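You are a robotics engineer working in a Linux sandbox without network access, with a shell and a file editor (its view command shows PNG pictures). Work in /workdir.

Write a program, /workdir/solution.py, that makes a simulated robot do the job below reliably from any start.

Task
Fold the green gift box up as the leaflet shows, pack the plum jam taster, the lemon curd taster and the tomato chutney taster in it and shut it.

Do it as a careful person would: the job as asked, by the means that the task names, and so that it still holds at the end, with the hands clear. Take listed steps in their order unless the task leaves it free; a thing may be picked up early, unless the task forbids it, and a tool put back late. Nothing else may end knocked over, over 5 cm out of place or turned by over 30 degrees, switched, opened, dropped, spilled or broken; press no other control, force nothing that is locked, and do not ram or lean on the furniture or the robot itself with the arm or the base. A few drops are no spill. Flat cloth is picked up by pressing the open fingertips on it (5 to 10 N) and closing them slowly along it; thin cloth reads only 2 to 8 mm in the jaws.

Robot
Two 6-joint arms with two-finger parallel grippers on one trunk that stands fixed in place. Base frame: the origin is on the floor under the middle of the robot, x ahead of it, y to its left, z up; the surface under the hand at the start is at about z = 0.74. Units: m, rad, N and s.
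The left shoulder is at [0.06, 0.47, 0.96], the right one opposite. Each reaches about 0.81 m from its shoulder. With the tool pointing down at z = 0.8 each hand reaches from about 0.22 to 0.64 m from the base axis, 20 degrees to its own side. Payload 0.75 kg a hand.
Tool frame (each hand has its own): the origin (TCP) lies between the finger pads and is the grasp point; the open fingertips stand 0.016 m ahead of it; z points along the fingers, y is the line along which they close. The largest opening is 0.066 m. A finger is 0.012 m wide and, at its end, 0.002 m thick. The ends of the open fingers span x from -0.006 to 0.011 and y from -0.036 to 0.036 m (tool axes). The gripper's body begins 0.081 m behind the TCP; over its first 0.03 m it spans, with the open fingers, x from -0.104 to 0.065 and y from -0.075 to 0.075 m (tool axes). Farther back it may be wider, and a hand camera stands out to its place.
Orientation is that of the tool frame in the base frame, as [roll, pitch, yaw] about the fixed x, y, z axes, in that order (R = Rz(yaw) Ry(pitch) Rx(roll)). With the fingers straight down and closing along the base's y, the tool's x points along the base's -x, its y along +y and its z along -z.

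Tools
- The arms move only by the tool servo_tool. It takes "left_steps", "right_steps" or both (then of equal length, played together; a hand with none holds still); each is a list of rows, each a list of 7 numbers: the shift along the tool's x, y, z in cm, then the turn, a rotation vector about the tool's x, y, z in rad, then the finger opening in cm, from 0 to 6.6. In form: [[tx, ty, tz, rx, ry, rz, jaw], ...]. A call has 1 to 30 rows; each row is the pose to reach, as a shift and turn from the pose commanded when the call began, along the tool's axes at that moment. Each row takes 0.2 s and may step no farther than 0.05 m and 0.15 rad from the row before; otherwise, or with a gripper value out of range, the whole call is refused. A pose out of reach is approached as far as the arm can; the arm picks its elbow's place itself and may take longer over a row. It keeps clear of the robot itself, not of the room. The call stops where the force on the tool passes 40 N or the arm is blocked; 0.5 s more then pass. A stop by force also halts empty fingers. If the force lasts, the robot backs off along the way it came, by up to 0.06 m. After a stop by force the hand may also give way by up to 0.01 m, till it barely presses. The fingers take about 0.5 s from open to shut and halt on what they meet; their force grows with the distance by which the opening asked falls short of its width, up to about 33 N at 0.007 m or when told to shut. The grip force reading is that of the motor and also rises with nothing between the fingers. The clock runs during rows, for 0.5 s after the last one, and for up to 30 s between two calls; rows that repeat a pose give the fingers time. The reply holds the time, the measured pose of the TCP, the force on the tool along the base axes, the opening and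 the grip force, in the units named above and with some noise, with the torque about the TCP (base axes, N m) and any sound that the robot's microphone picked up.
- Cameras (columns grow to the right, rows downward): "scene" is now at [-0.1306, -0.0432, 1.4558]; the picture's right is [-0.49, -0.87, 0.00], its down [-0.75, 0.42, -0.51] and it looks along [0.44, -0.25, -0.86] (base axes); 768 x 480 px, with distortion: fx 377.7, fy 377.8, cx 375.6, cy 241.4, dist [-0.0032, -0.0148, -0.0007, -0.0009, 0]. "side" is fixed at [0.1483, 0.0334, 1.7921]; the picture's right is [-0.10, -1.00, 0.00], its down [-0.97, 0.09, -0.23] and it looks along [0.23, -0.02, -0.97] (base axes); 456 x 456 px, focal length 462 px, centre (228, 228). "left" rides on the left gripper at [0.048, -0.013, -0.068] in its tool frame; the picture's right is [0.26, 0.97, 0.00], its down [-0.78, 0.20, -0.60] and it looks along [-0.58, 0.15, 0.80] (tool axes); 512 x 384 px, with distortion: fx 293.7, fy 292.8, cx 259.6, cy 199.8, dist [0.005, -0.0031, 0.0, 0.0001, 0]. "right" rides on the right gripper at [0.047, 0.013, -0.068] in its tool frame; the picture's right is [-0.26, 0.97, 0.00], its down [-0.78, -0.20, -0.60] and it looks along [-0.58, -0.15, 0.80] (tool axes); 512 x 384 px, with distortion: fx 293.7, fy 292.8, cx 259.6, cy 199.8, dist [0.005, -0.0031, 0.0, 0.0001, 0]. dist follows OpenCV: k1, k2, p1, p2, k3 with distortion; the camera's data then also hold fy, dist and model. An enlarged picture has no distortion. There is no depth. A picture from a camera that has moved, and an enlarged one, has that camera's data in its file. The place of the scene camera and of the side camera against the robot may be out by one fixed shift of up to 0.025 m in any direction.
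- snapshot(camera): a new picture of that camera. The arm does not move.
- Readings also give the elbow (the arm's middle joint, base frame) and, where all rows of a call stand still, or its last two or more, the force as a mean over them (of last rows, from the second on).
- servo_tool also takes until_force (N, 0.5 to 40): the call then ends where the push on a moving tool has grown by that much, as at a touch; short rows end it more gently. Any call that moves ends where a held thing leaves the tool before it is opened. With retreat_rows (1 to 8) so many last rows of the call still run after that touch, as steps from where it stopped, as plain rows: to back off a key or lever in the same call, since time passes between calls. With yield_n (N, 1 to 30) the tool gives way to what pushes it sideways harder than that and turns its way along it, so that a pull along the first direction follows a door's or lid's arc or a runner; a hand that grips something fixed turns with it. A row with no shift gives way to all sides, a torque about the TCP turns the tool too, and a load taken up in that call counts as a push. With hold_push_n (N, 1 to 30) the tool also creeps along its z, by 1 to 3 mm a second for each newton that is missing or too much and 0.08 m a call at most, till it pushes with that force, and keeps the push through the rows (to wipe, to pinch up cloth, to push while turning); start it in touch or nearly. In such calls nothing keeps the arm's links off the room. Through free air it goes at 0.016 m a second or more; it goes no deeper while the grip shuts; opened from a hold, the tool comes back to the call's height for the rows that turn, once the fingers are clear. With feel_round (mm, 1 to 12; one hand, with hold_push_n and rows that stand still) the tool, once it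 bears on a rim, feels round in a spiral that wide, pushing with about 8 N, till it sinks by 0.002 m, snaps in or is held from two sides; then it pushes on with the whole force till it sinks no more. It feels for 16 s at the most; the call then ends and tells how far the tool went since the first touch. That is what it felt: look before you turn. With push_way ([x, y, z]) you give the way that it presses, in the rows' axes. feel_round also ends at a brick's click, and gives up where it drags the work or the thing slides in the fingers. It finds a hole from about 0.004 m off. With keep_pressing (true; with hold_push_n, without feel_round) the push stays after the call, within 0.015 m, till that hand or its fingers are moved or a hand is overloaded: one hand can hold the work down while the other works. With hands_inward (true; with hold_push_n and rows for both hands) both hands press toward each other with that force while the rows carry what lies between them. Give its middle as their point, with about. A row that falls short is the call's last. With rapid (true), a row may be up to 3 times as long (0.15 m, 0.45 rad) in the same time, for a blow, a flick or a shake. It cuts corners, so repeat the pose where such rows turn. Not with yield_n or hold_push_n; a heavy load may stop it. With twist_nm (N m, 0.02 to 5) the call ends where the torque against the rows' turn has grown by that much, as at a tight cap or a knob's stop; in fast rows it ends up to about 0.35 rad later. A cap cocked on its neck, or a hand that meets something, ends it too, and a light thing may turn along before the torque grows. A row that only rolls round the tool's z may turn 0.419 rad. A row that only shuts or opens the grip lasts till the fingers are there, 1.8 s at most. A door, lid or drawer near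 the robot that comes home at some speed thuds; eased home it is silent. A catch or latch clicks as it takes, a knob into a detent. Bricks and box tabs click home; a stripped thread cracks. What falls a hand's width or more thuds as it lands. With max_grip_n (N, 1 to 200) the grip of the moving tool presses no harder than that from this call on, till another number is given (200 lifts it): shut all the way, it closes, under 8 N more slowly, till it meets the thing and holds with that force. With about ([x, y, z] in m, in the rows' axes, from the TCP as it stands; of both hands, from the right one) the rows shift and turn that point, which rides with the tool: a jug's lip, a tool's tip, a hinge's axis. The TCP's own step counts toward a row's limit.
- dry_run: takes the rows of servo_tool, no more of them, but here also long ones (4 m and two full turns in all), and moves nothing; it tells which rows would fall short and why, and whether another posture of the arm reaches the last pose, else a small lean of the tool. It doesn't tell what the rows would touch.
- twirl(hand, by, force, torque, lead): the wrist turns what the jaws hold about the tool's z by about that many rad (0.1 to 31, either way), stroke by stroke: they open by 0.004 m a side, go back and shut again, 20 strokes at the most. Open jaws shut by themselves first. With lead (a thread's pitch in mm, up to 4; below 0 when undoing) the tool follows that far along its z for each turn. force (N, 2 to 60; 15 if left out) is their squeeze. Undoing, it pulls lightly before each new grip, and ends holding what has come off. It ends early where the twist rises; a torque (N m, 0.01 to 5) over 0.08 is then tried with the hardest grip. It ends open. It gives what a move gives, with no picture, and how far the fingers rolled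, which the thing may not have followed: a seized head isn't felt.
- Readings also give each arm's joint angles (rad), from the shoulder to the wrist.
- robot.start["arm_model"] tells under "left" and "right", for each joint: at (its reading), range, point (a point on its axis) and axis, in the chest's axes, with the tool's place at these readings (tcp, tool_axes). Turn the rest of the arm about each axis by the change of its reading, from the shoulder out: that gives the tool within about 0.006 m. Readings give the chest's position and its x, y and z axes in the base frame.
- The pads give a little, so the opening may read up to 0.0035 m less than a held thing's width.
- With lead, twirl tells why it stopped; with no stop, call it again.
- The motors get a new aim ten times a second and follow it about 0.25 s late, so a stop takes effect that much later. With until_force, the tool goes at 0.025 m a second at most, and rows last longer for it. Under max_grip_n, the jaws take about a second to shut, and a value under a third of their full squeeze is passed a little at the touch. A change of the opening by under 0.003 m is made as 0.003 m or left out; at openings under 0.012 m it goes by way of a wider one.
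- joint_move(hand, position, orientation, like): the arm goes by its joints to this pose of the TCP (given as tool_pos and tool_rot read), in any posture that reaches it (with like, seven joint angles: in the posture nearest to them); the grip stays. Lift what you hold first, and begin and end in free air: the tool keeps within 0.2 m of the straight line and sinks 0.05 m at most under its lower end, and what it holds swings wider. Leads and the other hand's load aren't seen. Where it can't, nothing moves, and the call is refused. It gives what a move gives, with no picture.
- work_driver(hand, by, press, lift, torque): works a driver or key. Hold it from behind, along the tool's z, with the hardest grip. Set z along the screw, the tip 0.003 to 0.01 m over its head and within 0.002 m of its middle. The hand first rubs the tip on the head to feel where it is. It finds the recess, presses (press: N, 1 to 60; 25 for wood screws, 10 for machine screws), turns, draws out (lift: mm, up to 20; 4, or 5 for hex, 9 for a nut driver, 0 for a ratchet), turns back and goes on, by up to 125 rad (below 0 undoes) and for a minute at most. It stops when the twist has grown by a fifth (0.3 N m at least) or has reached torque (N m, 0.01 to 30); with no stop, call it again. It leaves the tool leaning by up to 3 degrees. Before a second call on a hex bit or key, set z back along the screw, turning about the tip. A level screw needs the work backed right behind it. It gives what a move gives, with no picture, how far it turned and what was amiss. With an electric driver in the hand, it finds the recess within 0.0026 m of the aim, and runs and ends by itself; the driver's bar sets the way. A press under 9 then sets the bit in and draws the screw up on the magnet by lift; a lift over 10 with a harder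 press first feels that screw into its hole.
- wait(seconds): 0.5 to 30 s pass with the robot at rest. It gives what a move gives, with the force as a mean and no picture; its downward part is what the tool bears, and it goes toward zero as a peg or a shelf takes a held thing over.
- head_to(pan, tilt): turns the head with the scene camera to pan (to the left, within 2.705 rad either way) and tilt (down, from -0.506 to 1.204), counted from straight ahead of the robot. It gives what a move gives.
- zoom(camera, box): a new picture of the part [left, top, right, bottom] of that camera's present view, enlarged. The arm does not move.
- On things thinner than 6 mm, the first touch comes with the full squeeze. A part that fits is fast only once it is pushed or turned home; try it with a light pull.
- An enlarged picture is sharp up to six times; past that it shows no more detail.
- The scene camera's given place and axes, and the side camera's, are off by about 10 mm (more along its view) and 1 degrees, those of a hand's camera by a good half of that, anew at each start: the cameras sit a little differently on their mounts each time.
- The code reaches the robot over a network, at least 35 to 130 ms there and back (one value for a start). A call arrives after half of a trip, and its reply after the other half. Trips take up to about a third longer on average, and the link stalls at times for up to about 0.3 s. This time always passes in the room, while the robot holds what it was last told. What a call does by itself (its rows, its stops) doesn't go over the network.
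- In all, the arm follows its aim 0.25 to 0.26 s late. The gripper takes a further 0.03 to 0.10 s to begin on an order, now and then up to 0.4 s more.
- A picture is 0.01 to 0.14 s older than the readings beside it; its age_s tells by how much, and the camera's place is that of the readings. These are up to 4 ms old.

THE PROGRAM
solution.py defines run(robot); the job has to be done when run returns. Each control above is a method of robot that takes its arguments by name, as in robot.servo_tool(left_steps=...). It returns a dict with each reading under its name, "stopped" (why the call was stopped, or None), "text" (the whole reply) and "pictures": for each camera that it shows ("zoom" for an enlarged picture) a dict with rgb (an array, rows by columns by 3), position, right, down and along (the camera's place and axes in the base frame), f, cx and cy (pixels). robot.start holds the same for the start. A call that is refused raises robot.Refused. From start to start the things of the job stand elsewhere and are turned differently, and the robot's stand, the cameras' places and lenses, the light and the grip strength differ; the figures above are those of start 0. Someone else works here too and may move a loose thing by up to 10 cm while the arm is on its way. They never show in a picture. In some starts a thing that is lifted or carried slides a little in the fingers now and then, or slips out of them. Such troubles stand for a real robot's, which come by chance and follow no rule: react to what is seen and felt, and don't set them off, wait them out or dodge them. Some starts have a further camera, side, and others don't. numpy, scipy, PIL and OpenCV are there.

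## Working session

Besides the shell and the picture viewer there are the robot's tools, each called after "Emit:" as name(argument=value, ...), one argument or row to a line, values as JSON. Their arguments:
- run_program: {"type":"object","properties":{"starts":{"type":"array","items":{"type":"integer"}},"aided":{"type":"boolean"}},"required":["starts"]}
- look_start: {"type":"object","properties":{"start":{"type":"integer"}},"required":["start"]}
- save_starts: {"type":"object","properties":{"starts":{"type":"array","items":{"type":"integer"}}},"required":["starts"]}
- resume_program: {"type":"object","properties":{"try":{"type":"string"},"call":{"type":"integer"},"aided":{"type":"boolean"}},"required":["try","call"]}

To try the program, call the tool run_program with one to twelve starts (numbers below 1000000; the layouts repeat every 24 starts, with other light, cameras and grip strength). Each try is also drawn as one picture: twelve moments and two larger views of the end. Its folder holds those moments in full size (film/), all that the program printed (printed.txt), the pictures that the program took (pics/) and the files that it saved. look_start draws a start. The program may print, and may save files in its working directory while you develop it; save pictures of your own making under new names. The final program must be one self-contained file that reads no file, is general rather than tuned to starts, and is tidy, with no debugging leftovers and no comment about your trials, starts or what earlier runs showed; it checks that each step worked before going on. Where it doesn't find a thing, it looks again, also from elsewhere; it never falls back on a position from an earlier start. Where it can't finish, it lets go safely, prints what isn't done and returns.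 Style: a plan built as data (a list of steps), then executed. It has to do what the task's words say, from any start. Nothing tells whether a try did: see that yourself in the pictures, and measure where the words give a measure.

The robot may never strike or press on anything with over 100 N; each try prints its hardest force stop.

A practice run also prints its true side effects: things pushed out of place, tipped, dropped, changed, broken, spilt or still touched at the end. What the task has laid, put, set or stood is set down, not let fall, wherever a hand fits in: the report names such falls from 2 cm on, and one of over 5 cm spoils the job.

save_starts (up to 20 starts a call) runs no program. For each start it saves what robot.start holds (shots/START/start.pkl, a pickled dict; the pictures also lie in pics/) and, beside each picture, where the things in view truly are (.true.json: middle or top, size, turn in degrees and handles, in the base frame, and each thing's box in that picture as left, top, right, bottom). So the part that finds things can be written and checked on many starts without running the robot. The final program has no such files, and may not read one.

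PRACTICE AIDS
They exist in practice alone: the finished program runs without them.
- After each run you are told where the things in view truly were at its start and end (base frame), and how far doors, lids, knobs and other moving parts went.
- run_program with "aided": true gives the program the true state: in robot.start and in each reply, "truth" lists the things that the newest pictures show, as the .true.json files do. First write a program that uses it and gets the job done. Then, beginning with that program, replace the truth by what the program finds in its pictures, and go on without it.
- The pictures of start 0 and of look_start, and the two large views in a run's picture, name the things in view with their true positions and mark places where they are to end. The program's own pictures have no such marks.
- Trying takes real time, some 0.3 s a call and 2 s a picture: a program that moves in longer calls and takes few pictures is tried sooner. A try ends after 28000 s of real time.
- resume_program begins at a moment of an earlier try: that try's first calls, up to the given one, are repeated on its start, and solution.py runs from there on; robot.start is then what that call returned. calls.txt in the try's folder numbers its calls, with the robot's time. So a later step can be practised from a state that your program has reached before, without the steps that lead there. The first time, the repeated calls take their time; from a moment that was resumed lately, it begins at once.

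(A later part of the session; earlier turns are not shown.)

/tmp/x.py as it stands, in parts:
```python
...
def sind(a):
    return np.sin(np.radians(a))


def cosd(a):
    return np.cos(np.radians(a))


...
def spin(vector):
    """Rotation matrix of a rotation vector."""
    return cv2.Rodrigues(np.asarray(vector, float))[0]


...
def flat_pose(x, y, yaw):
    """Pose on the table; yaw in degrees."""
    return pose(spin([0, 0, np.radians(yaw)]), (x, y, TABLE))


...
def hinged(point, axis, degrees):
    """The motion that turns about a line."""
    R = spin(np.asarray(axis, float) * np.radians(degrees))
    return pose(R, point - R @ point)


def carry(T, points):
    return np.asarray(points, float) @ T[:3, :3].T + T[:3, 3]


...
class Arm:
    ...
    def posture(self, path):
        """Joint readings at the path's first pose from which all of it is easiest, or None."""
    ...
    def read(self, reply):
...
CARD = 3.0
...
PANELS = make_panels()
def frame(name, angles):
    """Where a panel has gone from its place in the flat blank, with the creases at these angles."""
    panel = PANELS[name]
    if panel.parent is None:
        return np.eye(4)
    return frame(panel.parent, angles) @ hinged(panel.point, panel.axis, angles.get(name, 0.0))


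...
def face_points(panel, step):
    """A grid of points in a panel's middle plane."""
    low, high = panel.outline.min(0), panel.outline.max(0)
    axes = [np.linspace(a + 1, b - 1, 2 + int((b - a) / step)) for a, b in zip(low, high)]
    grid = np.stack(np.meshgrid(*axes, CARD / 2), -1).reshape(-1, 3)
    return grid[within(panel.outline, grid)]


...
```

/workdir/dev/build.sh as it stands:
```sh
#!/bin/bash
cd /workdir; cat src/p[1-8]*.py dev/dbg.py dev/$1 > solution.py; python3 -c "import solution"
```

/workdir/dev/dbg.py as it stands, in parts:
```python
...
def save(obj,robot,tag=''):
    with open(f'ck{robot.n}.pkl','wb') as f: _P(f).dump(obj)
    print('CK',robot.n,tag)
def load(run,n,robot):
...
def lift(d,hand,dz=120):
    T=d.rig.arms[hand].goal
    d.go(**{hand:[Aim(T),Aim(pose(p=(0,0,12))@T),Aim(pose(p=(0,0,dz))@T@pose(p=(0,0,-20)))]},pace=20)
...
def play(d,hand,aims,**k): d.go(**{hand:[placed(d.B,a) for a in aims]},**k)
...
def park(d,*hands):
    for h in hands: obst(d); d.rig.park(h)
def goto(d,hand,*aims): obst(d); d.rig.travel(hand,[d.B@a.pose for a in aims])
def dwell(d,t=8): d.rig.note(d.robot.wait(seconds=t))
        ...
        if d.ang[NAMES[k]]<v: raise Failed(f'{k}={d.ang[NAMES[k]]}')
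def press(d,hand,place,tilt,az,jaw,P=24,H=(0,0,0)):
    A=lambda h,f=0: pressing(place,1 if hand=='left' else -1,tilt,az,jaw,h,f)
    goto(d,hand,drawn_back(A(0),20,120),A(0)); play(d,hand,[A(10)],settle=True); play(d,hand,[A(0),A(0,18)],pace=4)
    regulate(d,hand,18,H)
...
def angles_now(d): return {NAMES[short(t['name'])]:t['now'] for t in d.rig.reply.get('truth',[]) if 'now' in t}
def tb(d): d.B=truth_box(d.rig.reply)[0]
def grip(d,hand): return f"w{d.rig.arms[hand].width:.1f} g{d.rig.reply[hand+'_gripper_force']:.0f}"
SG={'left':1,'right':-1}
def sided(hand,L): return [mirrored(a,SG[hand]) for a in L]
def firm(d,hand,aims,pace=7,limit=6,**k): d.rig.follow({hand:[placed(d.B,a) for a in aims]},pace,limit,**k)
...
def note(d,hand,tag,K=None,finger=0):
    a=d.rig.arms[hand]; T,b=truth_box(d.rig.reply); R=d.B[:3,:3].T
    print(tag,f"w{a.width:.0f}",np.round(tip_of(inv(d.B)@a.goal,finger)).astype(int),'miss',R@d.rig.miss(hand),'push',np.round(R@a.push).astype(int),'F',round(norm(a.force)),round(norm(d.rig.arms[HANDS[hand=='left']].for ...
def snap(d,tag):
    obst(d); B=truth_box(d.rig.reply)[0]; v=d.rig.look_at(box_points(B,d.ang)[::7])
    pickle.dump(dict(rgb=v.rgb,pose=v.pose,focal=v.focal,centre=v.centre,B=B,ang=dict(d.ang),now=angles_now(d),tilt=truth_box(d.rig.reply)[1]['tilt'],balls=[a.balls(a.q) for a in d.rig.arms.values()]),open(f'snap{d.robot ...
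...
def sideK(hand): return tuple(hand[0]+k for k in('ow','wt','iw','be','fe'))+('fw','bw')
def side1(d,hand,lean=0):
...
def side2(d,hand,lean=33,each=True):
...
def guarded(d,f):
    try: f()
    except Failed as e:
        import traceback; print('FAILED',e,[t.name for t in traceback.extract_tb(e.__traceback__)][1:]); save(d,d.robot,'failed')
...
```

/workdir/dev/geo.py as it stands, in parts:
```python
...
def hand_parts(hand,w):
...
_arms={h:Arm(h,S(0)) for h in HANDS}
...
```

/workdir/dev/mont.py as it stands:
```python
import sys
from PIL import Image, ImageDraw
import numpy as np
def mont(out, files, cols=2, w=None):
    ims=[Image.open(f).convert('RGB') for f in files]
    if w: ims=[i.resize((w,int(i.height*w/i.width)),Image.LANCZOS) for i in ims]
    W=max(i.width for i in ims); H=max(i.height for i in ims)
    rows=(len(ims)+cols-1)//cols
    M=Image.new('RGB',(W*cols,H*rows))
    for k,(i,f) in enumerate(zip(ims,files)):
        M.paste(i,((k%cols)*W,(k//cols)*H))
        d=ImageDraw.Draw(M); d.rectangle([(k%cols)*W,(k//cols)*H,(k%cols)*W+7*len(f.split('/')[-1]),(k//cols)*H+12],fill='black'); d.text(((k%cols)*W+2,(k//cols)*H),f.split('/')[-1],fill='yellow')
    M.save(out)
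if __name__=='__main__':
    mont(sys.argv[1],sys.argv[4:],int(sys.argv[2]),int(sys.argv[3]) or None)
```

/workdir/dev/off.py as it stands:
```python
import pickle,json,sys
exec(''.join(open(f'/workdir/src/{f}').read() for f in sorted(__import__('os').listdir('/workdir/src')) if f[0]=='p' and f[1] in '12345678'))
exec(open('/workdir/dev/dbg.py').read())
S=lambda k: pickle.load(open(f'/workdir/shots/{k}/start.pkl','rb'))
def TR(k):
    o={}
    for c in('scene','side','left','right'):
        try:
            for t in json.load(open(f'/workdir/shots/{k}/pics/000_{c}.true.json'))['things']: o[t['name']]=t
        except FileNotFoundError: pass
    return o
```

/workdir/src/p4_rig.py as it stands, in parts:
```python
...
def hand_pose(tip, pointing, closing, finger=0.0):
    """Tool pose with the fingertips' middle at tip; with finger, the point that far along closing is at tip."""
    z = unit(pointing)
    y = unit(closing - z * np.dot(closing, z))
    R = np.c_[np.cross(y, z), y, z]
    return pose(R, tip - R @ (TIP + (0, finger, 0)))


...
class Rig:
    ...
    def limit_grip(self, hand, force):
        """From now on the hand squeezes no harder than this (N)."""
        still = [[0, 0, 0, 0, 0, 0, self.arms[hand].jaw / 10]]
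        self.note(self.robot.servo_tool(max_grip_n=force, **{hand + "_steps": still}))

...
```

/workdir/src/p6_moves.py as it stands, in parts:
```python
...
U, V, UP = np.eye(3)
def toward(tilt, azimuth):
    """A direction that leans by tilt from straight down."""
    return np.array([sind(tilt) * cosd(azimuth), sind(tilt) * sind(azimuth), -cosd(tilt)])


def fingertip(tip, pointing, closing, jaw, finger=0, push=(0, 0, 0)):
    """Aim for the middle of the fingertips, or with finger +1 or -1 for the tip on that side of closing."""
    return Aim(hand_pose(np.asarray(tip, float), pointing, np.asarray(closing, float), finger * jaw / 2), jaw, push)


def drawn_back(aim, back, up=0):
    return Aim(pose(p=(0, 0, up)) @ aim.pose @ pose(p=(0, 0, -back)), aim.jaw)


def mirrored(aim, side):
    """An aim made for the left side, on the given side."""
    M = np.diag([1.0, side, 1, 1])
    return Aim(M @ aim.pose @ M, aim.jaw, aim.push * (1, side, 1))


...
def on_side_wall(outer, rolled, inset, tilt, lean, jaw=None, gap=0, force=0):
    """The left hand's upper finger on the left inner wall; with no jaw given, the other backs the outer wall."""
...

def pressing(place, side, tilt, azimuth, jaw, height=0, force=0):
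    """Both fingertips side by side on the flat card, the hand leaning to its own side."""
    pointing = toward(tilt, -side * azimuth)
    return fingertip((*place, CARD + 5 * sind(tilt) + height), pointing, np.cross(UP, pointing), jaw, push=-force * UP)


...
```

```bash
cd /workdir && cat > dev/t23.py <<'EOF'
exec(open('/workdir/dev/geo.py').read())
B=flat_pose(336,120,1)
base={'front':87,'back':85,'left front ear':90,'left back ear':86,'right front ear':90,'right back ear':88,'right outer':90,'right top':90,'right inner':90}
walls=cKDTree(np.vstack([carry(frame(n,base),face_points(p,3)) for n,p in PANELS.items() if n!='floor']))
def hp(hand,w): return np.vstack(list(hand_parts(hand,w).values()))[::3]
L1=[(35,28,16,45,0,10),(55,34,16,45,0,35),(75,45,18,45,0,55),(80,52,18,45,0,58)]
L2=[(84,62,18,45,33,58),(88,80,20,35,33),(90,100,20,25,33),(90,125,20,12,33),(90,150,20,4,33),(90,180,18,0,33)]
def cl(L):
    A=[on_side_wall(*s) for s in L]
    return cKDTree(np.vstack([carry(a.pose,hp('left',a.jaw)) for a in A]+[carry(frame('left inner',{'left outer':s[0],'left top':s[1]/2,'left inner':s[1]/2}),face_points(PANELS['left inner'],5)) for s in L]))
c1,c2=cl(L1),cl(L2)
P=hp('right',6); out=[]
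for u,v,tilt,az,roll in itertools.product((-20,-10,0,10),(-45,-35,-25,-15),(10,15,20,25),(50,70,90,110),range(-180,180,20)):
    z=toward(tilt,az); T=hand_pose(np.array([u,v,4.]),z,np.cross(UP,z)); T=hinged(np.array([u,v,4.]),z,roll)@T
    W=carry(T,P); dw=walls.query(W,distance_upper_bound=25)[0].min()
    if dw<9: continue
    out.append((min(dw,25),c1.query(W,distance_upper_bound=60)[0].min(),c2.query(W,distance_upper_bound=60)[0].min(),u,v,tilt,az,roll,T))
out.sort(key=lambda o:-min(o[0]*2,o[1],o[2]+10))
n=0
for o in out:
    q=_arms['right'].posture([B@o[-1]])
    if q is None: continue
    print(np.round(o[:3]),o[3:8],np.round(q,2)); n+=1
    if n>24: break
EOF
time python3 dev/t23.py
```

```text
[11. 36. 13.] (-20, -25, 15, 110, -60) [ 1.1  1.1  0.8  0.2  1.1 -2. ]
[10. 35. 11.] (0, -35, 10, 50, -120) [ 1.1  1.1  0.8 -0.1  1.1 -1.8]
[10. 38. 15.] (-10, -25, 15, 90, -80) [ 1.1  1.1  0.8  0.1  1.  -2. ]
[10. 50. 13.] (-10, -35, 10, 50, 140) [ 1.1  1.1  0.8 -0.1  1.1  2.7]
[10. 40. 11.] (-10, -25, 10, 50, 140) [ 1.1  1.1  0.7 -0.1  1.1  2.7]
[10. 57. 19.] (-10, -25, 20, 70, 160) [1.1 1.  1.1 0.1 0.8 2.6]
[10. 48. 13.] (-10, -15, 20, 70, 160) [1.1 1.  1.  0.1 0.8 2.6]
[ 9. 54. 17.] (-20, -35, 10, 90, -180) [1.1 1.1 0.8 0.1 1.1 2.6]
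[ 9. 44. 13.] (-20, -25, 10, 90, -180) [1.1 1.1 0.7 0.1 1.1 2.6]
[ 9. 52. 13.] (0, -25, 20, 50, 140) [ 1.1  1.   1.  -0.1  0.8  2.8]
[ 9. 34.  8.] (-20, -15, 10, 90, -180) [1.1 1.2 0.6 0.1 1.2 2.6]
[10. 35.  7.] (-10, -35, 10, 50, -120) [ 1.1  1.1  0.8 -0.1  1.1 -1.8]
[11. 33.  5.] (-10, -25, 10, 90, -60) [ 1.1  1.2  0.6  0.1  1.2 -1.6]
[14. 29.  5.] (-10, -25, 10, 90, -80) [ 1.1  1.2  0.7  0.1  1.2 -1.9]
[12. 50.  5.] (0, -25, 10, 50, -180) [ 1.1  1.1  0.7 -0.1  1.2 -2.9]
[10. 30.  5.] (-10, -15, 10, 50, 140) [ 1.1  1.2  0.6 -0.1  1.2  2.7]
[14. 28.  5.] (-10, -25, 10, 70, -100) [ 1.1  1.1  0.7  0.   1.1 -1.9]
[11. 28.  4.] (-20, -25, 10, 110, -60) [ 1.1  1.2  0.6  0.1  1.2 -1.9]
[10. 52.  4.] (-10, -25, 10, 90, -140) [ 1.1  1.1  0.7  0.1  1.2 -3. ]
[14. 25.  4.] (0, -25, 10, 50, -120) [ 1.1  1.2  0.6 -0.1  1.2 -1.8]
[ 9. 50.  3.] (0, -15, 15, 70, -160) [ 1.1  1.1  0.8  0.   1.  -2.9]
[12. 29.  3.] (0, -25, 10, 50, -100) [ 1.1  1.2  0.6 -0.1  1.2 -1.5]
[13. 32.  3.] (0, -25, 10, 70, -80) [ 1.1  1.2  0.6  0.   1.2 -1.5]
[11. 25.  3.] (-10, -25, 10, 50, -120) [ 1.1  1.1  0.7 -0.1  1.1 -1.8]
[12. 33.  2.] (0, -25, 10, 90, -60) [ 1.1  1.2  0.6  0.1  1.2 -1.6]
real	0m52.351s
user	0m47.948s
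sys	0m0.126s
```

```bash
cd /workdir && cat > dev/t23b.py <<'EOF'
exec(open('/workdir/dev/t23.py').read().split('for u,v,tilt')[0])
for u,v,tilt,az,roll in itertools.product((-15,-10,-5,0,5),(-35,-25,-15,-5),(14,18,22),(40,50,60,70,80),(150,165,180)):
    z=toward(tilt,az); T=hand_pose(np.array([u,v,4.]),z,np.cross(UP,z)); T=hinged(np.array([u,v,4.]),z,roll)@T
    W=carry(T,P); dw=walls.query(W,distance_upper_bound=25)[0].min()
    if dw<9: continue
    out.append((min(dw,25),c1.query(W,distance_upper_bound=60)[0].min(),c2.query(W,distance_upper_bound=60)[0].min(),u,v,tilt,az,roll,T))
out.sort(key=lambda o:-min(o[0]*2,o[1],o[2]+10))
n=0
for o in out:
    q=_arms['right'].posture([B@o[-1]])
    if q is None: continue
    print(np.round(o[:3]),o[3:8],np.round(q,2)); n+=1
    if n>14: break
EOF
time python3 dev/t23b.py
```

```text
[11. 47. 12.] (-10, -25, 14, 60, 150) [ 1.1  1.   0.9 -0.   1.   2.7]
[10. 51. 14.] (5, -25, 18, 40, 150) [ 1.1  1.   0.9  3.  -0.9 -0. ]
[11. 37. 10.] (-10, -15, 14, 60, 150) [ 1.1  1.1  0.8 -0.   1.   2.7]
[10. 46. 18.] (-5, -25, 14, 50, 150) [ 1.1  1.1  0.9 -0.1  1.   2.9]
[10. 51. 24.] (0, -25, 18, 50, 150) [ 1.1  1.   1.  -0.1  0.9  2.9]
[10. 42. 14.] (0, -15, 18, 50, 150) [ 1.1  1.1  0.9 -0.1  0.9  2.9]
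[10. 47.  9.] (0, -25, 14, 40, 150) [ 1.1  1.1  0.8  3.  -1.  -0. ]
[10. 57. 17.] (-10, -35, 14, 60, 150) [ 1.1  1.   1.  -0.   0.9  2.7]
[10. 46. 18.] (-10, -15, 18, 70, 165) [1.1 1.  0.9 0.1 0.9 2.7]
[ 9. 55. 22.] (-10, -25, 18, 70, 165) [1.1 1.  1.  0.1 0.8 2.7]
[ 9. 51. 12.] (-15, -15, 22, 80, 165) [1.1 1.  1.1 0.2 0.8 2.5]
[ 9. 43. 12.] (-5, -15, 18, 60, 150) [ 1.1  1.   0.9 -0.   0.9  2.7]
[ 9. 52. 16.] (-5, -25, 18, 60, 150) [ 1.1  1.   1.  -0.   0.8  2.7]
[ 9. 52. 12.] (-10, -25, 18, 60, 150) [ 1.1  1.   1.  -0.   0.8  2.7]
[10. 37.  8.] (-5, -15, 14, 50, 150) [ 1.1  1.1  0.8 -0.1  1.   2.9]
real	0m10.573s
user	0m9.934s
sys	0m0.104s
```

```bash
cd /workdir && python3 - <<'EOF'
import re
p='src/p6_moves.py'; s=open(p).read()
s=s.replace('''def pressing(place, side, tilt, azimuth, jaw, height=0, force=0):''','''def pressing(place, side, tilt, azimuth, jaw, height=0, force=0, roll=0):''')
s=s.replace('''    return fingertip((*place, CARD + 5 * sind(tilt) + height), pointing, np.cross(UP, pointing), jaw, push=-force * UP)''','''    closing = spin(pointing * np.radians(roll)) @ np.cross(UP, pointing)
    return fingertip((*place, CARD + 5 * sind(tilt) + height), pointing, closing, jaw, push=-force * UP)''')
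open(p,'w').write(s)
p='dev/dbg.py'; s=open(p).read()
s=s.replace('''def press(d,hand,place,tilt,az,jaw,P=24,H=(0,0,0)):
    A=lambda h,f=0: pressing(place,1 if hand=='left' else -1,tilt,az,jaw,h,f)
    goto(d,hand,drawn_back(A(0),20,120),A(0)); play(d,hand,[A(10)],settle=True); play(d,hand,[A(0),A(0,18)],pace=4)''','''def press(d,hand,place,tilt,az,jaw,P=24,H=(0,0,0),roll=0,high=False):
    A=lambda h,f=0: pressing(place,1 if hand=='left' else -1,tilt,az,jaw,h,f,roll)
    if high:
        goto(d,hand,drawn_back(A(0),20,190),A(0)); play(d,hand,[drawn_back(A(0),20,170)],settle=True)
    else: goto(d,hand,drawn_back(A(0),20,120),A(0))
    play(d,hand,[A(10)],settle=True); play(d,hand,[A(0),A(0,18)],pace=4)''')
s+='''
def free_lid(d):
    A=at_lid_foot; play(d,'left',[A(89,0)]+[A(89,44)]*3+[A(88,44,-70),drawn_back(A(88,44,-70),0,80)])
def click(d,hand):
    n=lambda t: note(d,hand,t+' '+grip(d,hand),sideK(hand)[:3])
    A=lambda z,w,f=0: mirrored(fingertip((5,90,z),U*sind(33)-UP*cosd(33),V,w,0,-f*UP),SG[hand])
    play(d,hand,[A(36,28)],pace=12,settle=True); d.rig.limit_grip(hand,4)
    play(d,hand,[A(36,0)]*8); n('shut')
    for z,f in((30,4),(22,8),(16,8)): play(d,hand,[A(z,0,f)],pace=3); n('down')
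    play(d,hand,[A(16,28)]*3); d.rig.limit_grip(hand,200)
    play(d,hand,[drawn_back(A(16,28),80)],pace=12); n('out')
'''
open(p,'w').write(s)
EOF
cat > dev/e47.py <<'EOF'
def run(robot):
    d,robot=load('078_start0',519,robot); guarded(d,lambda: chain(d,robot))
def chain(d,robot):
    tb(d); free_lid(d); park(d,'left'); tb(d); snap(d,'rclicked'); print(d.ang)
    press(d,'right',(-10,-25),18,70,6,roll=165,high=True); note(d,'right','pin'); save(d,robot,'pin')
    side1(d,'left'); tb(d); save(d,robot,'lside1')
    side2(d,'left'); click(d,'left'); save(d,robot,'lclick'); park(d,'left'); lift(d,'right',190); park(d,'right'); snap(d,'both'); print(d.ang); save(d,robot,'both')
EOF
dev/build.sh e47.py
```

```text
(no output)
```

Emit:
resume_program(
  try="078_start0",
  call=519,
  aided=true,
)

```text
start 0: the program ran to its end; ended at 934 s after 96 calls; force stops 1, the hardest at 45 N; side effects: gift is still touched; gift left inner is still touched; picture: runs/079_start0/film.png
truly, at the start (base frame, m): green gift box middle [0.322, 0.047, 0.741], turned -105.0 degrees; plum jam taster middle [0.404, -0.336, 0.764], turned 13.0 degrees; green gift box inside top [0.326, 0.046, 0.743], turned -105.0 degrees; lemon curd taster middle [0.39, -0.274, 0.764], turned 13.0 degrees; tomato chutney taster middle [0.376, -0.213, 0.764], turned 13.0 degrees; green gift box back wall middle [0.408, 0.024, 0.741], turned to -0.0 degrees (shut 90.0, open 0.0); green gift box right back ear middle [0.377, -0.087, 0.741], turned to 0.0 degrees (shut 90.0, open 0.0); green gift box right outer wall middle [0.29, -0.075, 0.741], turned to -0.0 degrees (shut 90.0, open 0.0); taster tray middle [0.39, -0.274, 0.746], turned 13.0 degrees; green gift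 box right wall top middle [0.281, -0.11, 0.741], turned to 0.0 degrees (shut 90.0, open 0.0); green gift box front wall middle [0.236, 0.069, 0.741], turned to 0.0 degrees (shut 90.0, open 0.0); green gift box lid middle [0.493, 0.002, 0.741], turned to -0.0 degrees (shut 90.0, open 0.0); green gift box right front ear middle [0.208, -0.042, 0.741], turned to -0.0 degrees (shut 90.0, open 0.0); green gift box right lid wing middle [0.466, -0.1, 0.741], turned to 0.0 degrees (shut 90.0, open 0.0); green gift box right inner wall middle [0.272, -0.144, 0.741], turned to 0.0 degrees (shut 90.0, open 0.0); green gift box left back ear middle [0.436, 0.136, 0.741], turned to 0.0 degrees (shut 90.0, open 0.0)
truly, at the end (base frame, m): green gift box middle [0.342, 0.122, 0.741], turned -92.0 degrees; plum jam taster middle [0.404, -0.336, 0.764], turned 13.0 degrees; green gift box inside top [0.346, 0.122, 0.743], turned -92.0 degrees; lemon curd taster middle [0.39, -0.274, 0.764], turned 13.0 degrees; tomato chutney taster middle [0.376, -0.213, 0.764], turned 13.0 degrees; green gift box left inner wall middle [0.345, 0.209, 0.806], turned to 52.5 degrees (shut 90.0, open 0.0); green gift box right inner wall middle [0.34, 0.035, 0.775], turned to 96.2 degrees (shut 90.0, open 0.0); green gift box left front ear middle [0.311, 0.204, 0.773], turned to 111.3 degrees (shut 90.0, open 0.0); green gift box left wall top middle [0.346, 0.243, 0.802], turned to 63.1 degrees (shut 90.0, open 0.0); green gift box right front ear middle [0.308, 0.033, 0.773], turned to 89.5 degrees (shut 90.0, open 0.0); green gift box front wall middle [0.285, 0.123, 0.774], turned to 88.3 degrees (shut 90.0, open 0.0); green gift box right outer wall middle [0.34, 0.028, 0.774], turned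 to 89.6 degrees (shut 90.0, open 0.0); green gift box left outer wall middle [0.345, 0.23, 0.771], turned to 62.9 degrees (shut 90.0, open 0.0); green gift box right back ear middle [0.372, 0.031, 0.773], turned to 89.5 degrees (shut 90.0, open 0.0); green gift box right wall top middle [0.34, 0.032, 0.807], turned to 83.1 degrees (shut 90.0, open 0.0); green gift box left back ear middle [0.378, 0.203, 0.773], turned to 109.0 degrees (shut 90.0, open 0.0)
truly, parts that move: green gift box back wall turns from 90 (shut) to 0 (open) degrees: -0 at the start, -0 to 89.7 on the way, 89.5 at the end; green gift box right back ear turns from 90 (shut) to 0 (open) degrees: 0 at the start, 0 to 89.8 on the way, 89.5 at the end; green gift box right outer wall turns from 90 (shut) to 0 (open) degrees: -0 at the start, -0 to 90.3 on the way, 89.6 at the end; green gift box right wall top turns from 90 (shut) to 0 (open) degrees: 0 at the start, 0 to 83.1 on the way, 83.1 at the end; green gift box front wall turns from 90 (shut) to 0 (open) degrees: 0 at the start, 0 to 88.3 on the way, 88.3 at the end; green gift box lid turns from 90 (shut) to 0 (open) degrees: -0 at the start, -0 to 4.4 on the way, 0.7 at the end; green gift box right front ear turns from 90 (shut) to 0 (open) degrees: -0 at the start, -0 to 89.9 on the way, 89.5 at the end; green gift box right lid wing turns from 90 (shut) to 0 (open) degrees: 0 at the start, 0 to 1.3 on the way, 1.3 at the end
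 -0.0, 'left top': 0.5, 'left outer': 0.1, 'right outer': 89.6, 'right top': 83.1, 'right inner': 96.3, 'left front ear': 93.5, 'right front ear': 89.5, 'right back ear': 89.5, 'left back ear': 83.9, 'front': 88.0, 'back': 89.5, 'right wing': 1.3, 'lid': 1.1, 'left wing': 0.1, 'flap': -0.0}
pin [19, 23, 29] 27 [ 1.6  4.4 28.8]
pin w6 [-10 -25   5] miss [ 0.4 -0.4  0.1] push [  0   0 -27] F 29 1 box [3 4 1] 0 0 bw=89.5 fw=88.0 l=0.7 lbe=83.9 lfe=93.5 rbe=89.5 rfe=89.5 riw=96.3 rlw=1.3 row=89.6 rwt=83.1
CK 534 pin
hook left top 18.1 18.9 2.7 9.5 51.4
off w66 [  5 203  93] miss [ 2.1  1.1 -0.6] push [0 0 0] F 3 30 box [ 0 -2  1] 0 0 bw=89.5 fw=88.1 lfe=93.5 liw=8.6 lwt=6.9
dwelt w58 [ 5 96 84] miss [ 1.9 -1.   0.6] push [ 0  0 -1] F 3 30 box [ 0 -2  1] 0 0 fw=88.1 lbe=89.6 liw=14.1 low=90.0 lwt=13.6
out w29 [  5 200 155] miss [1.5 1.3 0.5] push [0 0 0] F 2 32 box [ 0 -2  1] 0 0 bw=89.5 fw=88.1 lfe=93.5 liw=9.5
CK 575 lside1
CK 580 at side
up w54 [ 5 71 54] miss [ 1.5 -0.3  0.6] push [ 0 -1 -2] F 7 29 box [0 0 1] 0 0 fw=88.1 lbe=90.0 lfe=93.5 liw=21.6 low=90.4 lwt=76.5
up w42 [ 5 74 43] miss [1.2 1.  0.1] push [-1 -1 -2] F 2 31 box [0 0 1] 0 0 fw=88.1 lbe=90.0 lfe=92.9 liw=24.7 low=90.4 lwt=99.2
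STOP 598 stopped in row 2 (left hand): the held thing left the tool; the comman
up w31 [ 5 80 32] miss [ 2.5 -0.8  3.5] push [ 1 -1 -6] F 5 24 box [0 0 1] -1 0 fw=88.2 lbe=89.9 lfe=91.5 liw=46.7 low=90.3 lwt=99.0
up w21 [ 5 86 25] miss [ 4.  -3.3 10. ] push [ 2 -1 -6] F 21 24 box [ 0 -1  1] -1 0 fw=88.2 lbe=89.8 lfe=90.8 liw=60.6 low=90.3 lwt=99.0
up w20 [ 5 90 23] miss [ 4.  -6.  11.8] push [ 2 -1 -6] F 22 24 box [ 0 -1  1] -1 0 fw=88.2 lbe=89.5 lfe=90.5 liw=63.4 low=89.4 lwt=97.7
pinch w19.5 g28 w20 [ 5 90 23] miss [ 4.2 -5.8 11.5] push [0 0 0] F 18 25 box [ 0 -1  1] -1 0 fw=88.2 lbe=89.5 lfe=90.0 liw=64.3 low=89.2 lwt=97.2
open w24 [ 5 90 23] miss [ 3.6 -5.5 11.7] push [0 0 0] F 1 26 box [ 0 -1  1] -1 0 fw=88.2 lbe=89.4 lfe=89.4 liw=63.6 low=89.1 lwt=95.8
out w24 [-33  90  82] miss [ 3.9 -1.6  3.1] push [0 0 0] F 4 25 box [ 0 -1  1] -1 0 bw=89.5 fw=88.2 lfe=89.4 liw=38.0 low=59.4 lwt=63.1
STOP 615 stopped in row 5 (left hand): the force on the tool passed its limit a
HEARD 615 ['stops so far: 1, the hardest at 45 N']
FAILED a move was stopped in row 5 (left hand): the force on the tool passed its limit at 45 N (the readings are from after the stop); the commanded pose is now the measured one ['<lambda>', 'chain', 'click', 'play', 'go', 'move', 'send']
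CK 615 failed
```

```bash
cd /workdir && cat > dev/e48.py <<'EOF'
def side2b(d,hand,lean=33):
    n=lambda t: note(d,hand,t,sideK(hand)[:3])
    A=lambda *L: sided(hand,[on_side_wall(*s[:4],lean,*s[4:]) for s in L])
    up=A((55,34,16,45,35),(75,45,18,45,55),(84,62,18,45,58),(88,80,20,35),(90,100,20,25),(90,125,16,12),(90,142,10,4),(90,152,9,0))
    for i,a in enumerate(up):
        firm(d,hand,[a],limit=6)
        if i>3: n('up')
    save(d,d.robot,'low')
    P=lambda w,z=13,j=None: mirrored(fingertip((5,95-w/2,z),U*sind(lean)-UP*cosd(lean),V,w if j is None else j),SG[hand])
    for w,j in((28,28),(22,20),(16,10),(11,3)):
        play(d,hand,[P(w,13,j)]*3,pace=4); n('pinch '+grip(d,hand))
    dwell(d,2); n('dwelt'); play(d,hand,[P(10,13,28)]*2); n('open')
def run(robot):
    d,robot=load('079_start0',580,robot); guarded(d,lambda: chain(d,robot))
def chain(d,robot):
    tb(d); side2b(d,'left'); save(d,robot,'rolled')
    if d.rig.arms['left'].width>0 and angles_now(d).get('left outer',0)>85: click(d,'left')
EOF
dev/build.sh e48.py
```

```text
(no output)
```

Emit:
resume_program(
  try="079_start0",
  call=580,
  aided=true,
)

```text
start 0: the program ran to its end; ended at 943 s after 43 calls; force stops 0; side effects: gift is still touched; picture: runs/080_start0/film.png
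truly, at the start (base frame, m): green gift box middle [0.322, 0.047, 0.741], turned -105.0 degrees; plum jam taster middle [0.404, -0.336, 0.764], turned 13.0 degrees; green gift box inside top [0.326, 0.046, 0.743], turned -105.0 degrees; lemon curd taster middle [0.39, -0.274, 0.764], turned 13.0 degrees; tomato chutney taster middle [0.376, -0.213, 0.764], turned 13.0 degrees; green gift box back wall middle [0.408, 0.024, 0.741], turned to -0.0 degrees (shut 90.0, open 0.0); green gift box right back ear middle [0.377, -0.087, 0.741], turned to 0.0 degrees (shut 90.0, open 0.0); green gift box right outer wall middle [0.29, -0.075, 0.741], turned to -0.0 degrees (shut 90.0, open 0.0); taster tray middle [0.39, -0.274, 0.746], turned 13.0 degrees; green gift box right wall top middle [0.281, -0.11, 0.741], turned to 0.0 degrees (shut 90.0, open 0.0); green gift box front wall middle [0.236, 0.069, 0.741], turned to 0.0 degrees (shut 90.0, open 0.0); green gift box lid middle [0.493, 0.002, 0.741], turned to -0.0 degrees (shut 90.0, open 0.0); green gift box right front ear middle [0.208, -0.042, 0.741], turned to -0.0 degrees (shut 90.0, open 0.0); green gift box right lid wing middle [0.466, -0.1, 0.741], turned to 0.0 degrees (shut 90.0, open 0.0); green gift box right inner wall middle [0.272, -0.144, 0.741], turned to 0.0 degrees (shut 90.0, open 0.0); green gift box left back ear middle [0.436, 0.136, 0.741], turned to 0.0 degrees (shut 90.0, open 0.0)
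truly, at the end (base frame, m): green gift box middle [0.34, 0.124, 0.741], turned -90.0 degrees; plum jam taster middle [0.404, -0.336, 0.764], turned 13.0 degrees; green gift box inside top [0.344, 0.124, 0.743], turned -90.0 degrees; lemon curd taster middle [0.39, -0.274, 0.764], turned 13.0 degrees; tomato chutney taster middle [0.376, -0.213, 0.764], turned 13.0 degrees; green gift box right inner wall middle [0.34, 0.037, 0.775], turned to 96.2 degrees (shut 90.0, open 0.0); green gift box right front ear middle [0.309, 0.033, 0.773], turned to 89.5 degrees (shut 90.0, open 0.0); green gift box left wall top middle [0.339, 0.214, 0.807], turned to 80.9 degrees (shut 90.0, open 0.0); green gift box front wall middle [0.283, 0.123, 0.774], turned to 89.1 degrees (shut 90.0, open 0.0); green gift box right outer wall middle [0.34, 0.03, 0.774], turned to 89.6 degrees (shut 90.0, open 0.0); green gift box left front ear middle [0.307, 0.213, 0.773], turned to 89.5 degrees (shut 90.0, open 0.0); green gift box right back ear middle [0.372, 0.034, 0.773], turned to 89.5 degrees (shut 90.0, open 0.0); green gift box right wall top middle [0.34, 0.033, 0.807], turned to 83.1 degrees (shut 90.0, open 0.0); green gift box left inner wall middle [0.339, 0.21, 0.776], turned to 98.3 degrees (shut 90.0, open 0.0); green gift box left outer wall middle [0.339, 0.217, 0.774], turned to 89.6 degrees (shut 90.0, open 0.0); green gift box back wall middle [0.397, 0.124, 0.774], turned to 89.3 degrees (shut 90.0, open 0.0)
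truly, parts that move: green gift box back wall turns from 90 (shut) to 0 (open) degrees: -0 at the start, -0 to 89.5 on the way, 89.3 at the end; green gift box right back ear turns from 90 (shut) to 0 (open) degrees: 0 at the start, 0 to 89.5 on the way, 89.5 at the end; green gift box right outer wall turns from 90 (shut) to 0 (open) degrees: -0 at the start, -0 to 89.6 on the way, 89.6 at the end; green gift box right wall top turns from 90 (shut) to 0 (open) degrees: 0 at the start, 0 to 83.1 on the way, 83.1 at the end; green gift box front wall turns from 90 (shut) to 0 (open) degrees: 0 at the start, 0 to 89.2 on the way, 89.1 at the end; green gift box lid turns from 90 (shut) to 0 (open) degrees: -0 at the start, -0 to 3.7 on the way, 0.7 at the end; green gift box right front ear turns from 90 (shut) to 0 (open) degrees: -0 at the start, -0 to 89.5 on the way, 89.5 at the end; green gift box right lid wing turns from 90 (shut) to 0 (open) degrees: 0 at the start, 0 to 1.3 on the way, 1.3 at the end
up w54 [ 5 71 54] miss [1.6 0.4 0.9] push [0 0 0] F 4 30 box [0 0 1] 0 0 liw=24.5 low=90.4 lwt=73.5
up w47 [ 5 72 40] miss [ 0.5  0.4 -0. ] push [ 0  0 -1] F 6 31 box [0 0 1] 0 0 liw=24.3 low=90.4 lwt=98.9
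STOP 596 stopped in row 2 (left hand): the held thing left the tool; the comman
up w41 [ 5 74 28] miss [3.5 0.1 4.7] push [ 2 -2 -6] F 8 21 box [0 0 1] 0 0 liw=38.5 low=90.4 lwt=99.0
up w34 [ 5 78 23] miss [ 4.9 -0.7  6.1] push [ 1 -1 -6] F 5 22 box [0 0 1] -1 0 liw=49.3 low=90.4 lwt=99.2
CK 604 low
STOP 605 stopped in row 5 (left hand): the held thing left the tool; the comman
pinch w27.8 g3 w28 [ 5 81 13] miss [ 6.2 -0.6  7.4] push [0 0 0] F 6 24 box [0 0 1] -1 0 liw=60.0 low=90.4 lwt=99.3
pinch w23.8 g18 w24 [ 5 84 13] miss [ 6.3 -1.8  7.4] push [0 0 0] F 3 23 box [0 0 1] -1 0 liw=68.6 low=89.1 lwt=94.1
pinch w14.5 g19 w14 [ 5 87 13] miss [ 6.7 -1.2  8.9] push [0 0 0] F 2 23 box [ 0 -1  1] -1 0 liw=101.5 low=90.4 lwt=71.1
pinch w8.5 g26 w8 [ 5 90 13] miss [ 6.5 -0.8  8.4] push [0 0 0] F 3 23 box [ 0 -1  1] -1 0 liw=105.2 low=89.8 lwt=75.0
dwelt w8 [ 5 90 13] miss [ 6.4 -0.5  8.6] push [0 0 0] F 3 23 box [ 0 -1  1] -1 0 liw=105.2 low=89.8 lwt=75.0
open w28 [ 5 90 13] miss [ 4.5 -3.7  7.4] push [0 0 0] F 3 22 box [ 0 -1  1] -1 0 liw=99.9 low=89.6 lwt=79.4
CK 611 rolled
HEARD 617 ['heard: click, click']
shut w8.5 g19 w8 [ 5 90 36] miss [-0.7 -1.1 -1.4] push [0 0 0] F 2 22 box [ 0 -1  1] -1 0 liw=99.8 low=89.7 lwt=80.5
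down w8.8 g19 w9 [ 5 90 30] miss [-0.7 -1.6  4.4] push [ 0  0 -4] F 19 21 box [ 0 -1  1] -1 0 liw=99.8 low=90.3 lwt=80.5
down w9.0 g20 w9 [ 5 90 22] miss [ 1.1 -1.8  8.4] push [ 0  0 -8] F 29 22 box [ 0 -1  1] -1 0 liw=99.8 low=90.4 lwt=80.5
down w9.0 g20 w9 [ 5 90 16] miss [ 1.9 -1.7  9.9] push [ 0  0 -8] F 29 23 box [ 0 -1  1] -1 0 liw=99.8 low=90.4 lwt=80.6
out w28.0 g0 w28 [-39  90  83] miss [ 1.6 -0.3  2. ] push [0 0 0] F 4 23 box [ 0 -1  1] -1 0 liw=98.3 low=89.6 lwt=80.9
```

```bash
cd /workdir && ls runs/080_start0 && tail -30 runs/080_start0/calls.txt | cut -c1-150
```

```text
calls.txt
ck604.pkl
ck611.pkl
film
film.png
printed.txt
solution.py
594 909.7 s servo_tool
595 910.6 s servo_tool
596 912.0 s servo_tool
597 913.0 s servo_tool
598 914.0 s servo_tool
599 914.8 s servo_tool
600 915.5 s servo_tool
601 916.5 s servo_tool
602 917.5 s servo_tool
603 918.2 s servo_tool
604 919.0 s servo_tool
605 920.7 s servo_tool
606 921.7 s servo_tool
607 923.4 s servo_tool
608 924.7 s servo_tool
609 925.8 s servo_tool
610 928.4 s wait
611 929.6 s servo_tool
612 930.6 s servo_tool
613 931.3 s servo_tool
614 932.1 s servo_tool
615 932.9 s servo_tool
616 933.6 s servo_tool
617 935.8 s servo_tool
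618 936.8 s servo_tool
619 938.0 s servo_tool
620 938.9 s servo_tool
621 940.3 s servo_tool
622 941.1 s servo_tool
623 943.1 s servo_tool
```

View /workdir/runs/080_start0/film.png

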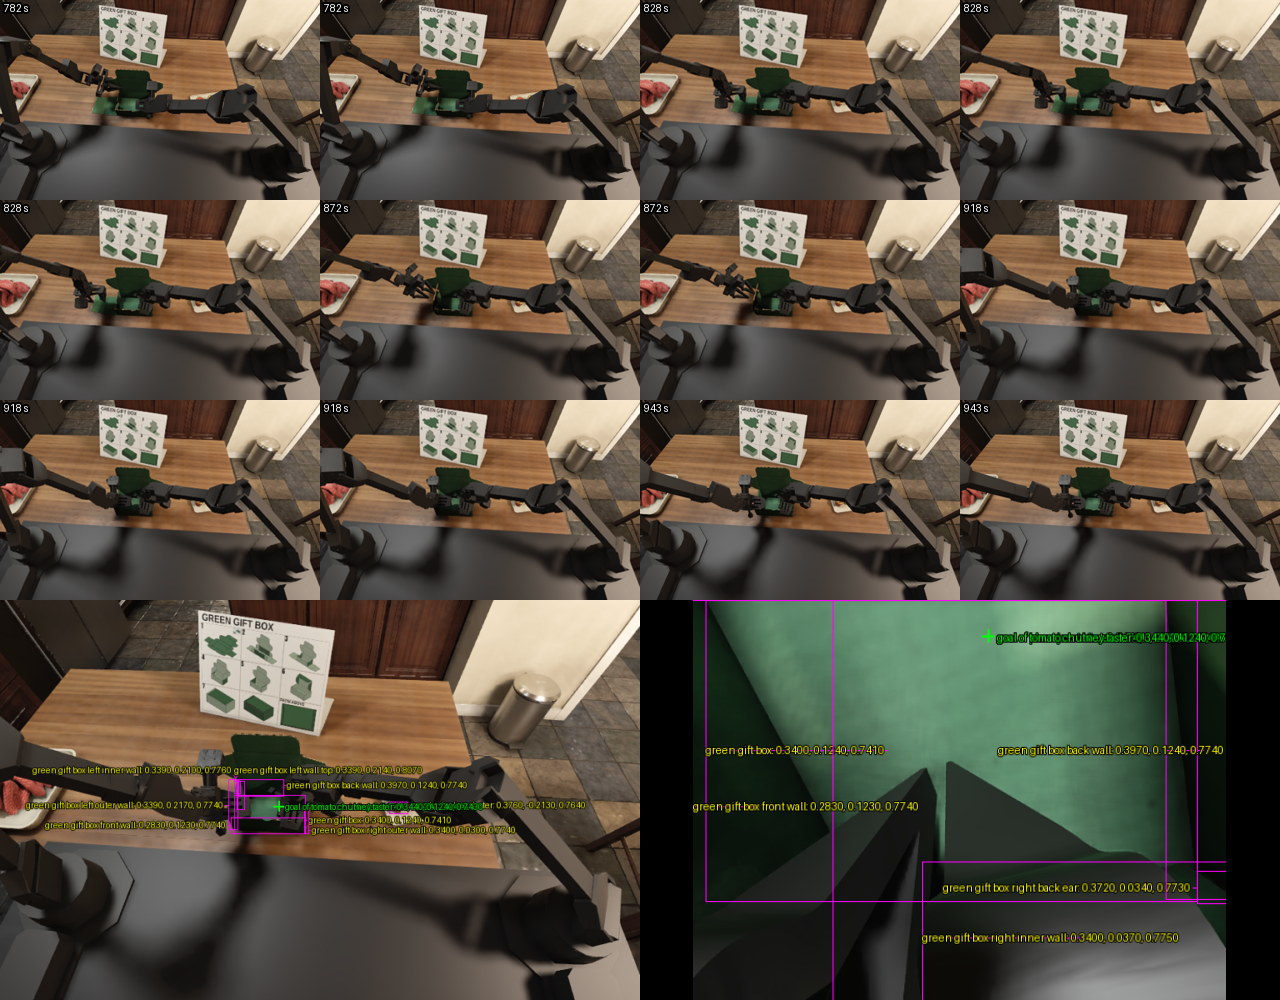

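```bash
cd /workdir && cat dev/off.py && cat > dev/t24.py <<'EOF'
exec(open('/workdir/dev/off.py').read())
for k in range(24):
    t=TR(k); T={x['name']:x for x in t}
    tr=T.get('taster tray'); 
    js=[T[n] for n in('plum jam taster','lemon curd taster','tomato chutney taster') if n in T]
    print(k,'tray',np.round(np.array(tr['centre'])[:2]*1000).astype(int),tr['yaw'],[tuple(np.round(np.array(j['centre'])[:2]*1000).astype(int).tolist()) for j in js], js[0].get('size') if k<2 else '')
print(sorted({x['name'] for k in range(24) for x in TR(k) if 'gift' not in x['name']}))
EOF
python3 dev/t24.py; python3 - <<'EOF'
from PIL import Image
im=Image.open('/workdir/shots/0/pics/000_right.png') if __import__('os').path.exists('/workdir/shots/0/pics/000_right.png') else None
print(im and im.size)
EOF
ls shots/0 shots/0/pics
```

```text
import pickle,json,sys
exec(''.join(open(f'/workdir/src/{f}').read() for f in sorted(__import__('os').listdir('/workdir/src')) if f[0]=='p' and f[1] in '12345678'))
exec(open('/workdir/dev/dbg.py').read())
S=lambda k: pickle.load(open(f'/workdir/shots/{k}/start.pkl','rb'))
def TR(k):
    o={}
    for c in('scene','side','left','right'):
        try:
            for t in json.load(open(f'/workdir/shots/{k}/pics/000_{c}.true.json'))['things']: o[t['name']]=t
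        except FileNotFoundError: pass
    return o
(512, 384)
shots/0:
pics
start.pkl

shots/0/pics:
000_left.json
000_left.png
000_left.true.json
000_right.json
000_right.png
000_right.true.json
000_scene.json
000_scene.png
000_scene.true.json
000_side.json
000_side.png
000_side.true.jsonTraceback (most recent call last):
  File "/workdir/dev/t24.py", line 3, in <module>
    t=TR(k); T={x['name']:x for x in t}
                ~^^^^^^^^
TypeError: string indices must be integers, not 'str'
```

```bash
cd /workdir && sed -i "s/t=TR(k); T={x\['name'\]:x for x in t}/T=TR(k)/; s/for x in TR(k) if/for x in TR(k).values() if/" dev/t24.py && python3 dev/t24.py; python3 dev/mont.py /tmp/m.png 3 430 shots/0/pics/000_right.png shots/10/pics/000_right.png shots/5/pics/000_scene.png
```

```text
0 tray [ 390 -274] 13.0 [(404, -336), (390, -274), (376, -213)] [0.043, 0.043, 0.038]Traceback (most recent call last):
  File "/workdir/dev/t24.py", line 6, in <module>
    print(k,'tray',np.round(np.array(tr['centre'])[:2]*1000).astype(int),tr['yaw'],[tuple(np.round(np.array(j['centre'])[:2]*1000).astype(int).tolist()) for j in js], js[0].get('size') if k<2 else '')
                                     ~~^^^^^^^^^^
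TypeError: 'NoneType' object is not subscriptable
```

View /tmp/m.png

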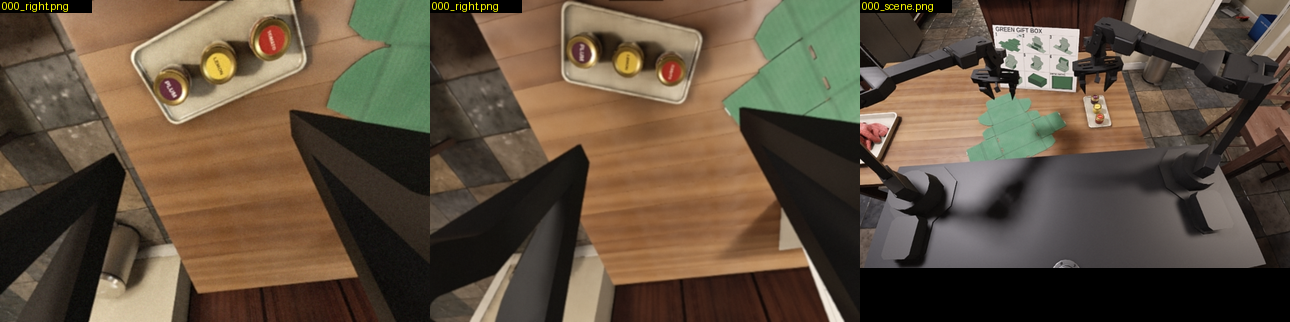

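```bash
cd /workdir && cat > dev/t24.py <<'EOF'
exec(open('/workdir/dev/off.py').read())
for k in range(24):
    T=TR(k); tr=T.get('taster tray')
    js=[T.get(n) for n in('plum jam taster','lemon curd taster','tomato chutney taster')]
    f=lambda j: j and ' '.join(str(int(round(1000*c))) for c in j['centre'][:2])
    print(k,'tray',f(tr),tr and tr['yaw'],[f(j) for j in js])
print(sorted({x['name'] for k in range(24) for x in TR(k).values() if 'gift' not in x['name']}))
EOF
python3 dev/t24.py
```

```text
0 tray 390 -274 13.0 ['404 -336', '390 -274', '376 -213']
1 tray None None ['500 -157', '475 -215', '450 -273']
2 tray 341 -323 73.0 ['401 -341', '341 -323', '280 -305']
3 tray None None ['383 -381', '401 -321', '419 -261']
4 tray 420 -236 -140.0 ['379 -187', '420 -236', '460 -284']
5 tray None None ['514 -200', '451 -202', '388 -204']
6 tray None None ['619 -212', '563 -183', '507 -154']
7 tray 392 -228 160.0 ['414 -169', '392 -228', '371 -287']
8 tray 357 -322 -131.0 ['309 -282', '357 -322', '405 -363']
9 tray 398 -225 -89.0 ['335 -226', '398 -225', '461 -224']
10 tray 287 -143 -23.0 ['262 -201', '287 -143', '312 -86']
11 tray 405 -233 82.0 ['467 -242', '405 -233', '343 -225']
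12 tray 300 -177 77.0 ['361 -191', '300 -177', '239 -163']
13 tray 318 -158 -61.0 ['263 -189', '318 -158', '372 -127']
14 tray 440 -187 -128.0 ['390 -149', '440 -187', '490 -226']
15 tray None None ['410 -322', '350 -303', '290 -284']
16 tray None None ['338 -117', '356 -177', '374 -238']
17 tray 476 -147 13.0 ['490 -208', '476 -147', '461 -85']
18 tray 337 -302 -102.0 ['275 -290', '337 -302', '399 -315']
19 tray None None ['338 -82', '395 -109', '452 -136']
20 tray 347 -274 71.0 ['407 -294', '347 -274', '287 -254']
21 tray 423 -145 3.0 ['426 -208', '423 -145', '420 -82']
22 tray 393 -226 102.0 ['454 -212', '393 -226', '331 -239']
23 tray None None ['374 -285', '434 -267', '495 -250']
['lemon curd taster', 'plum jam taster', 'taster tray', 'tomato chutney taster']
```

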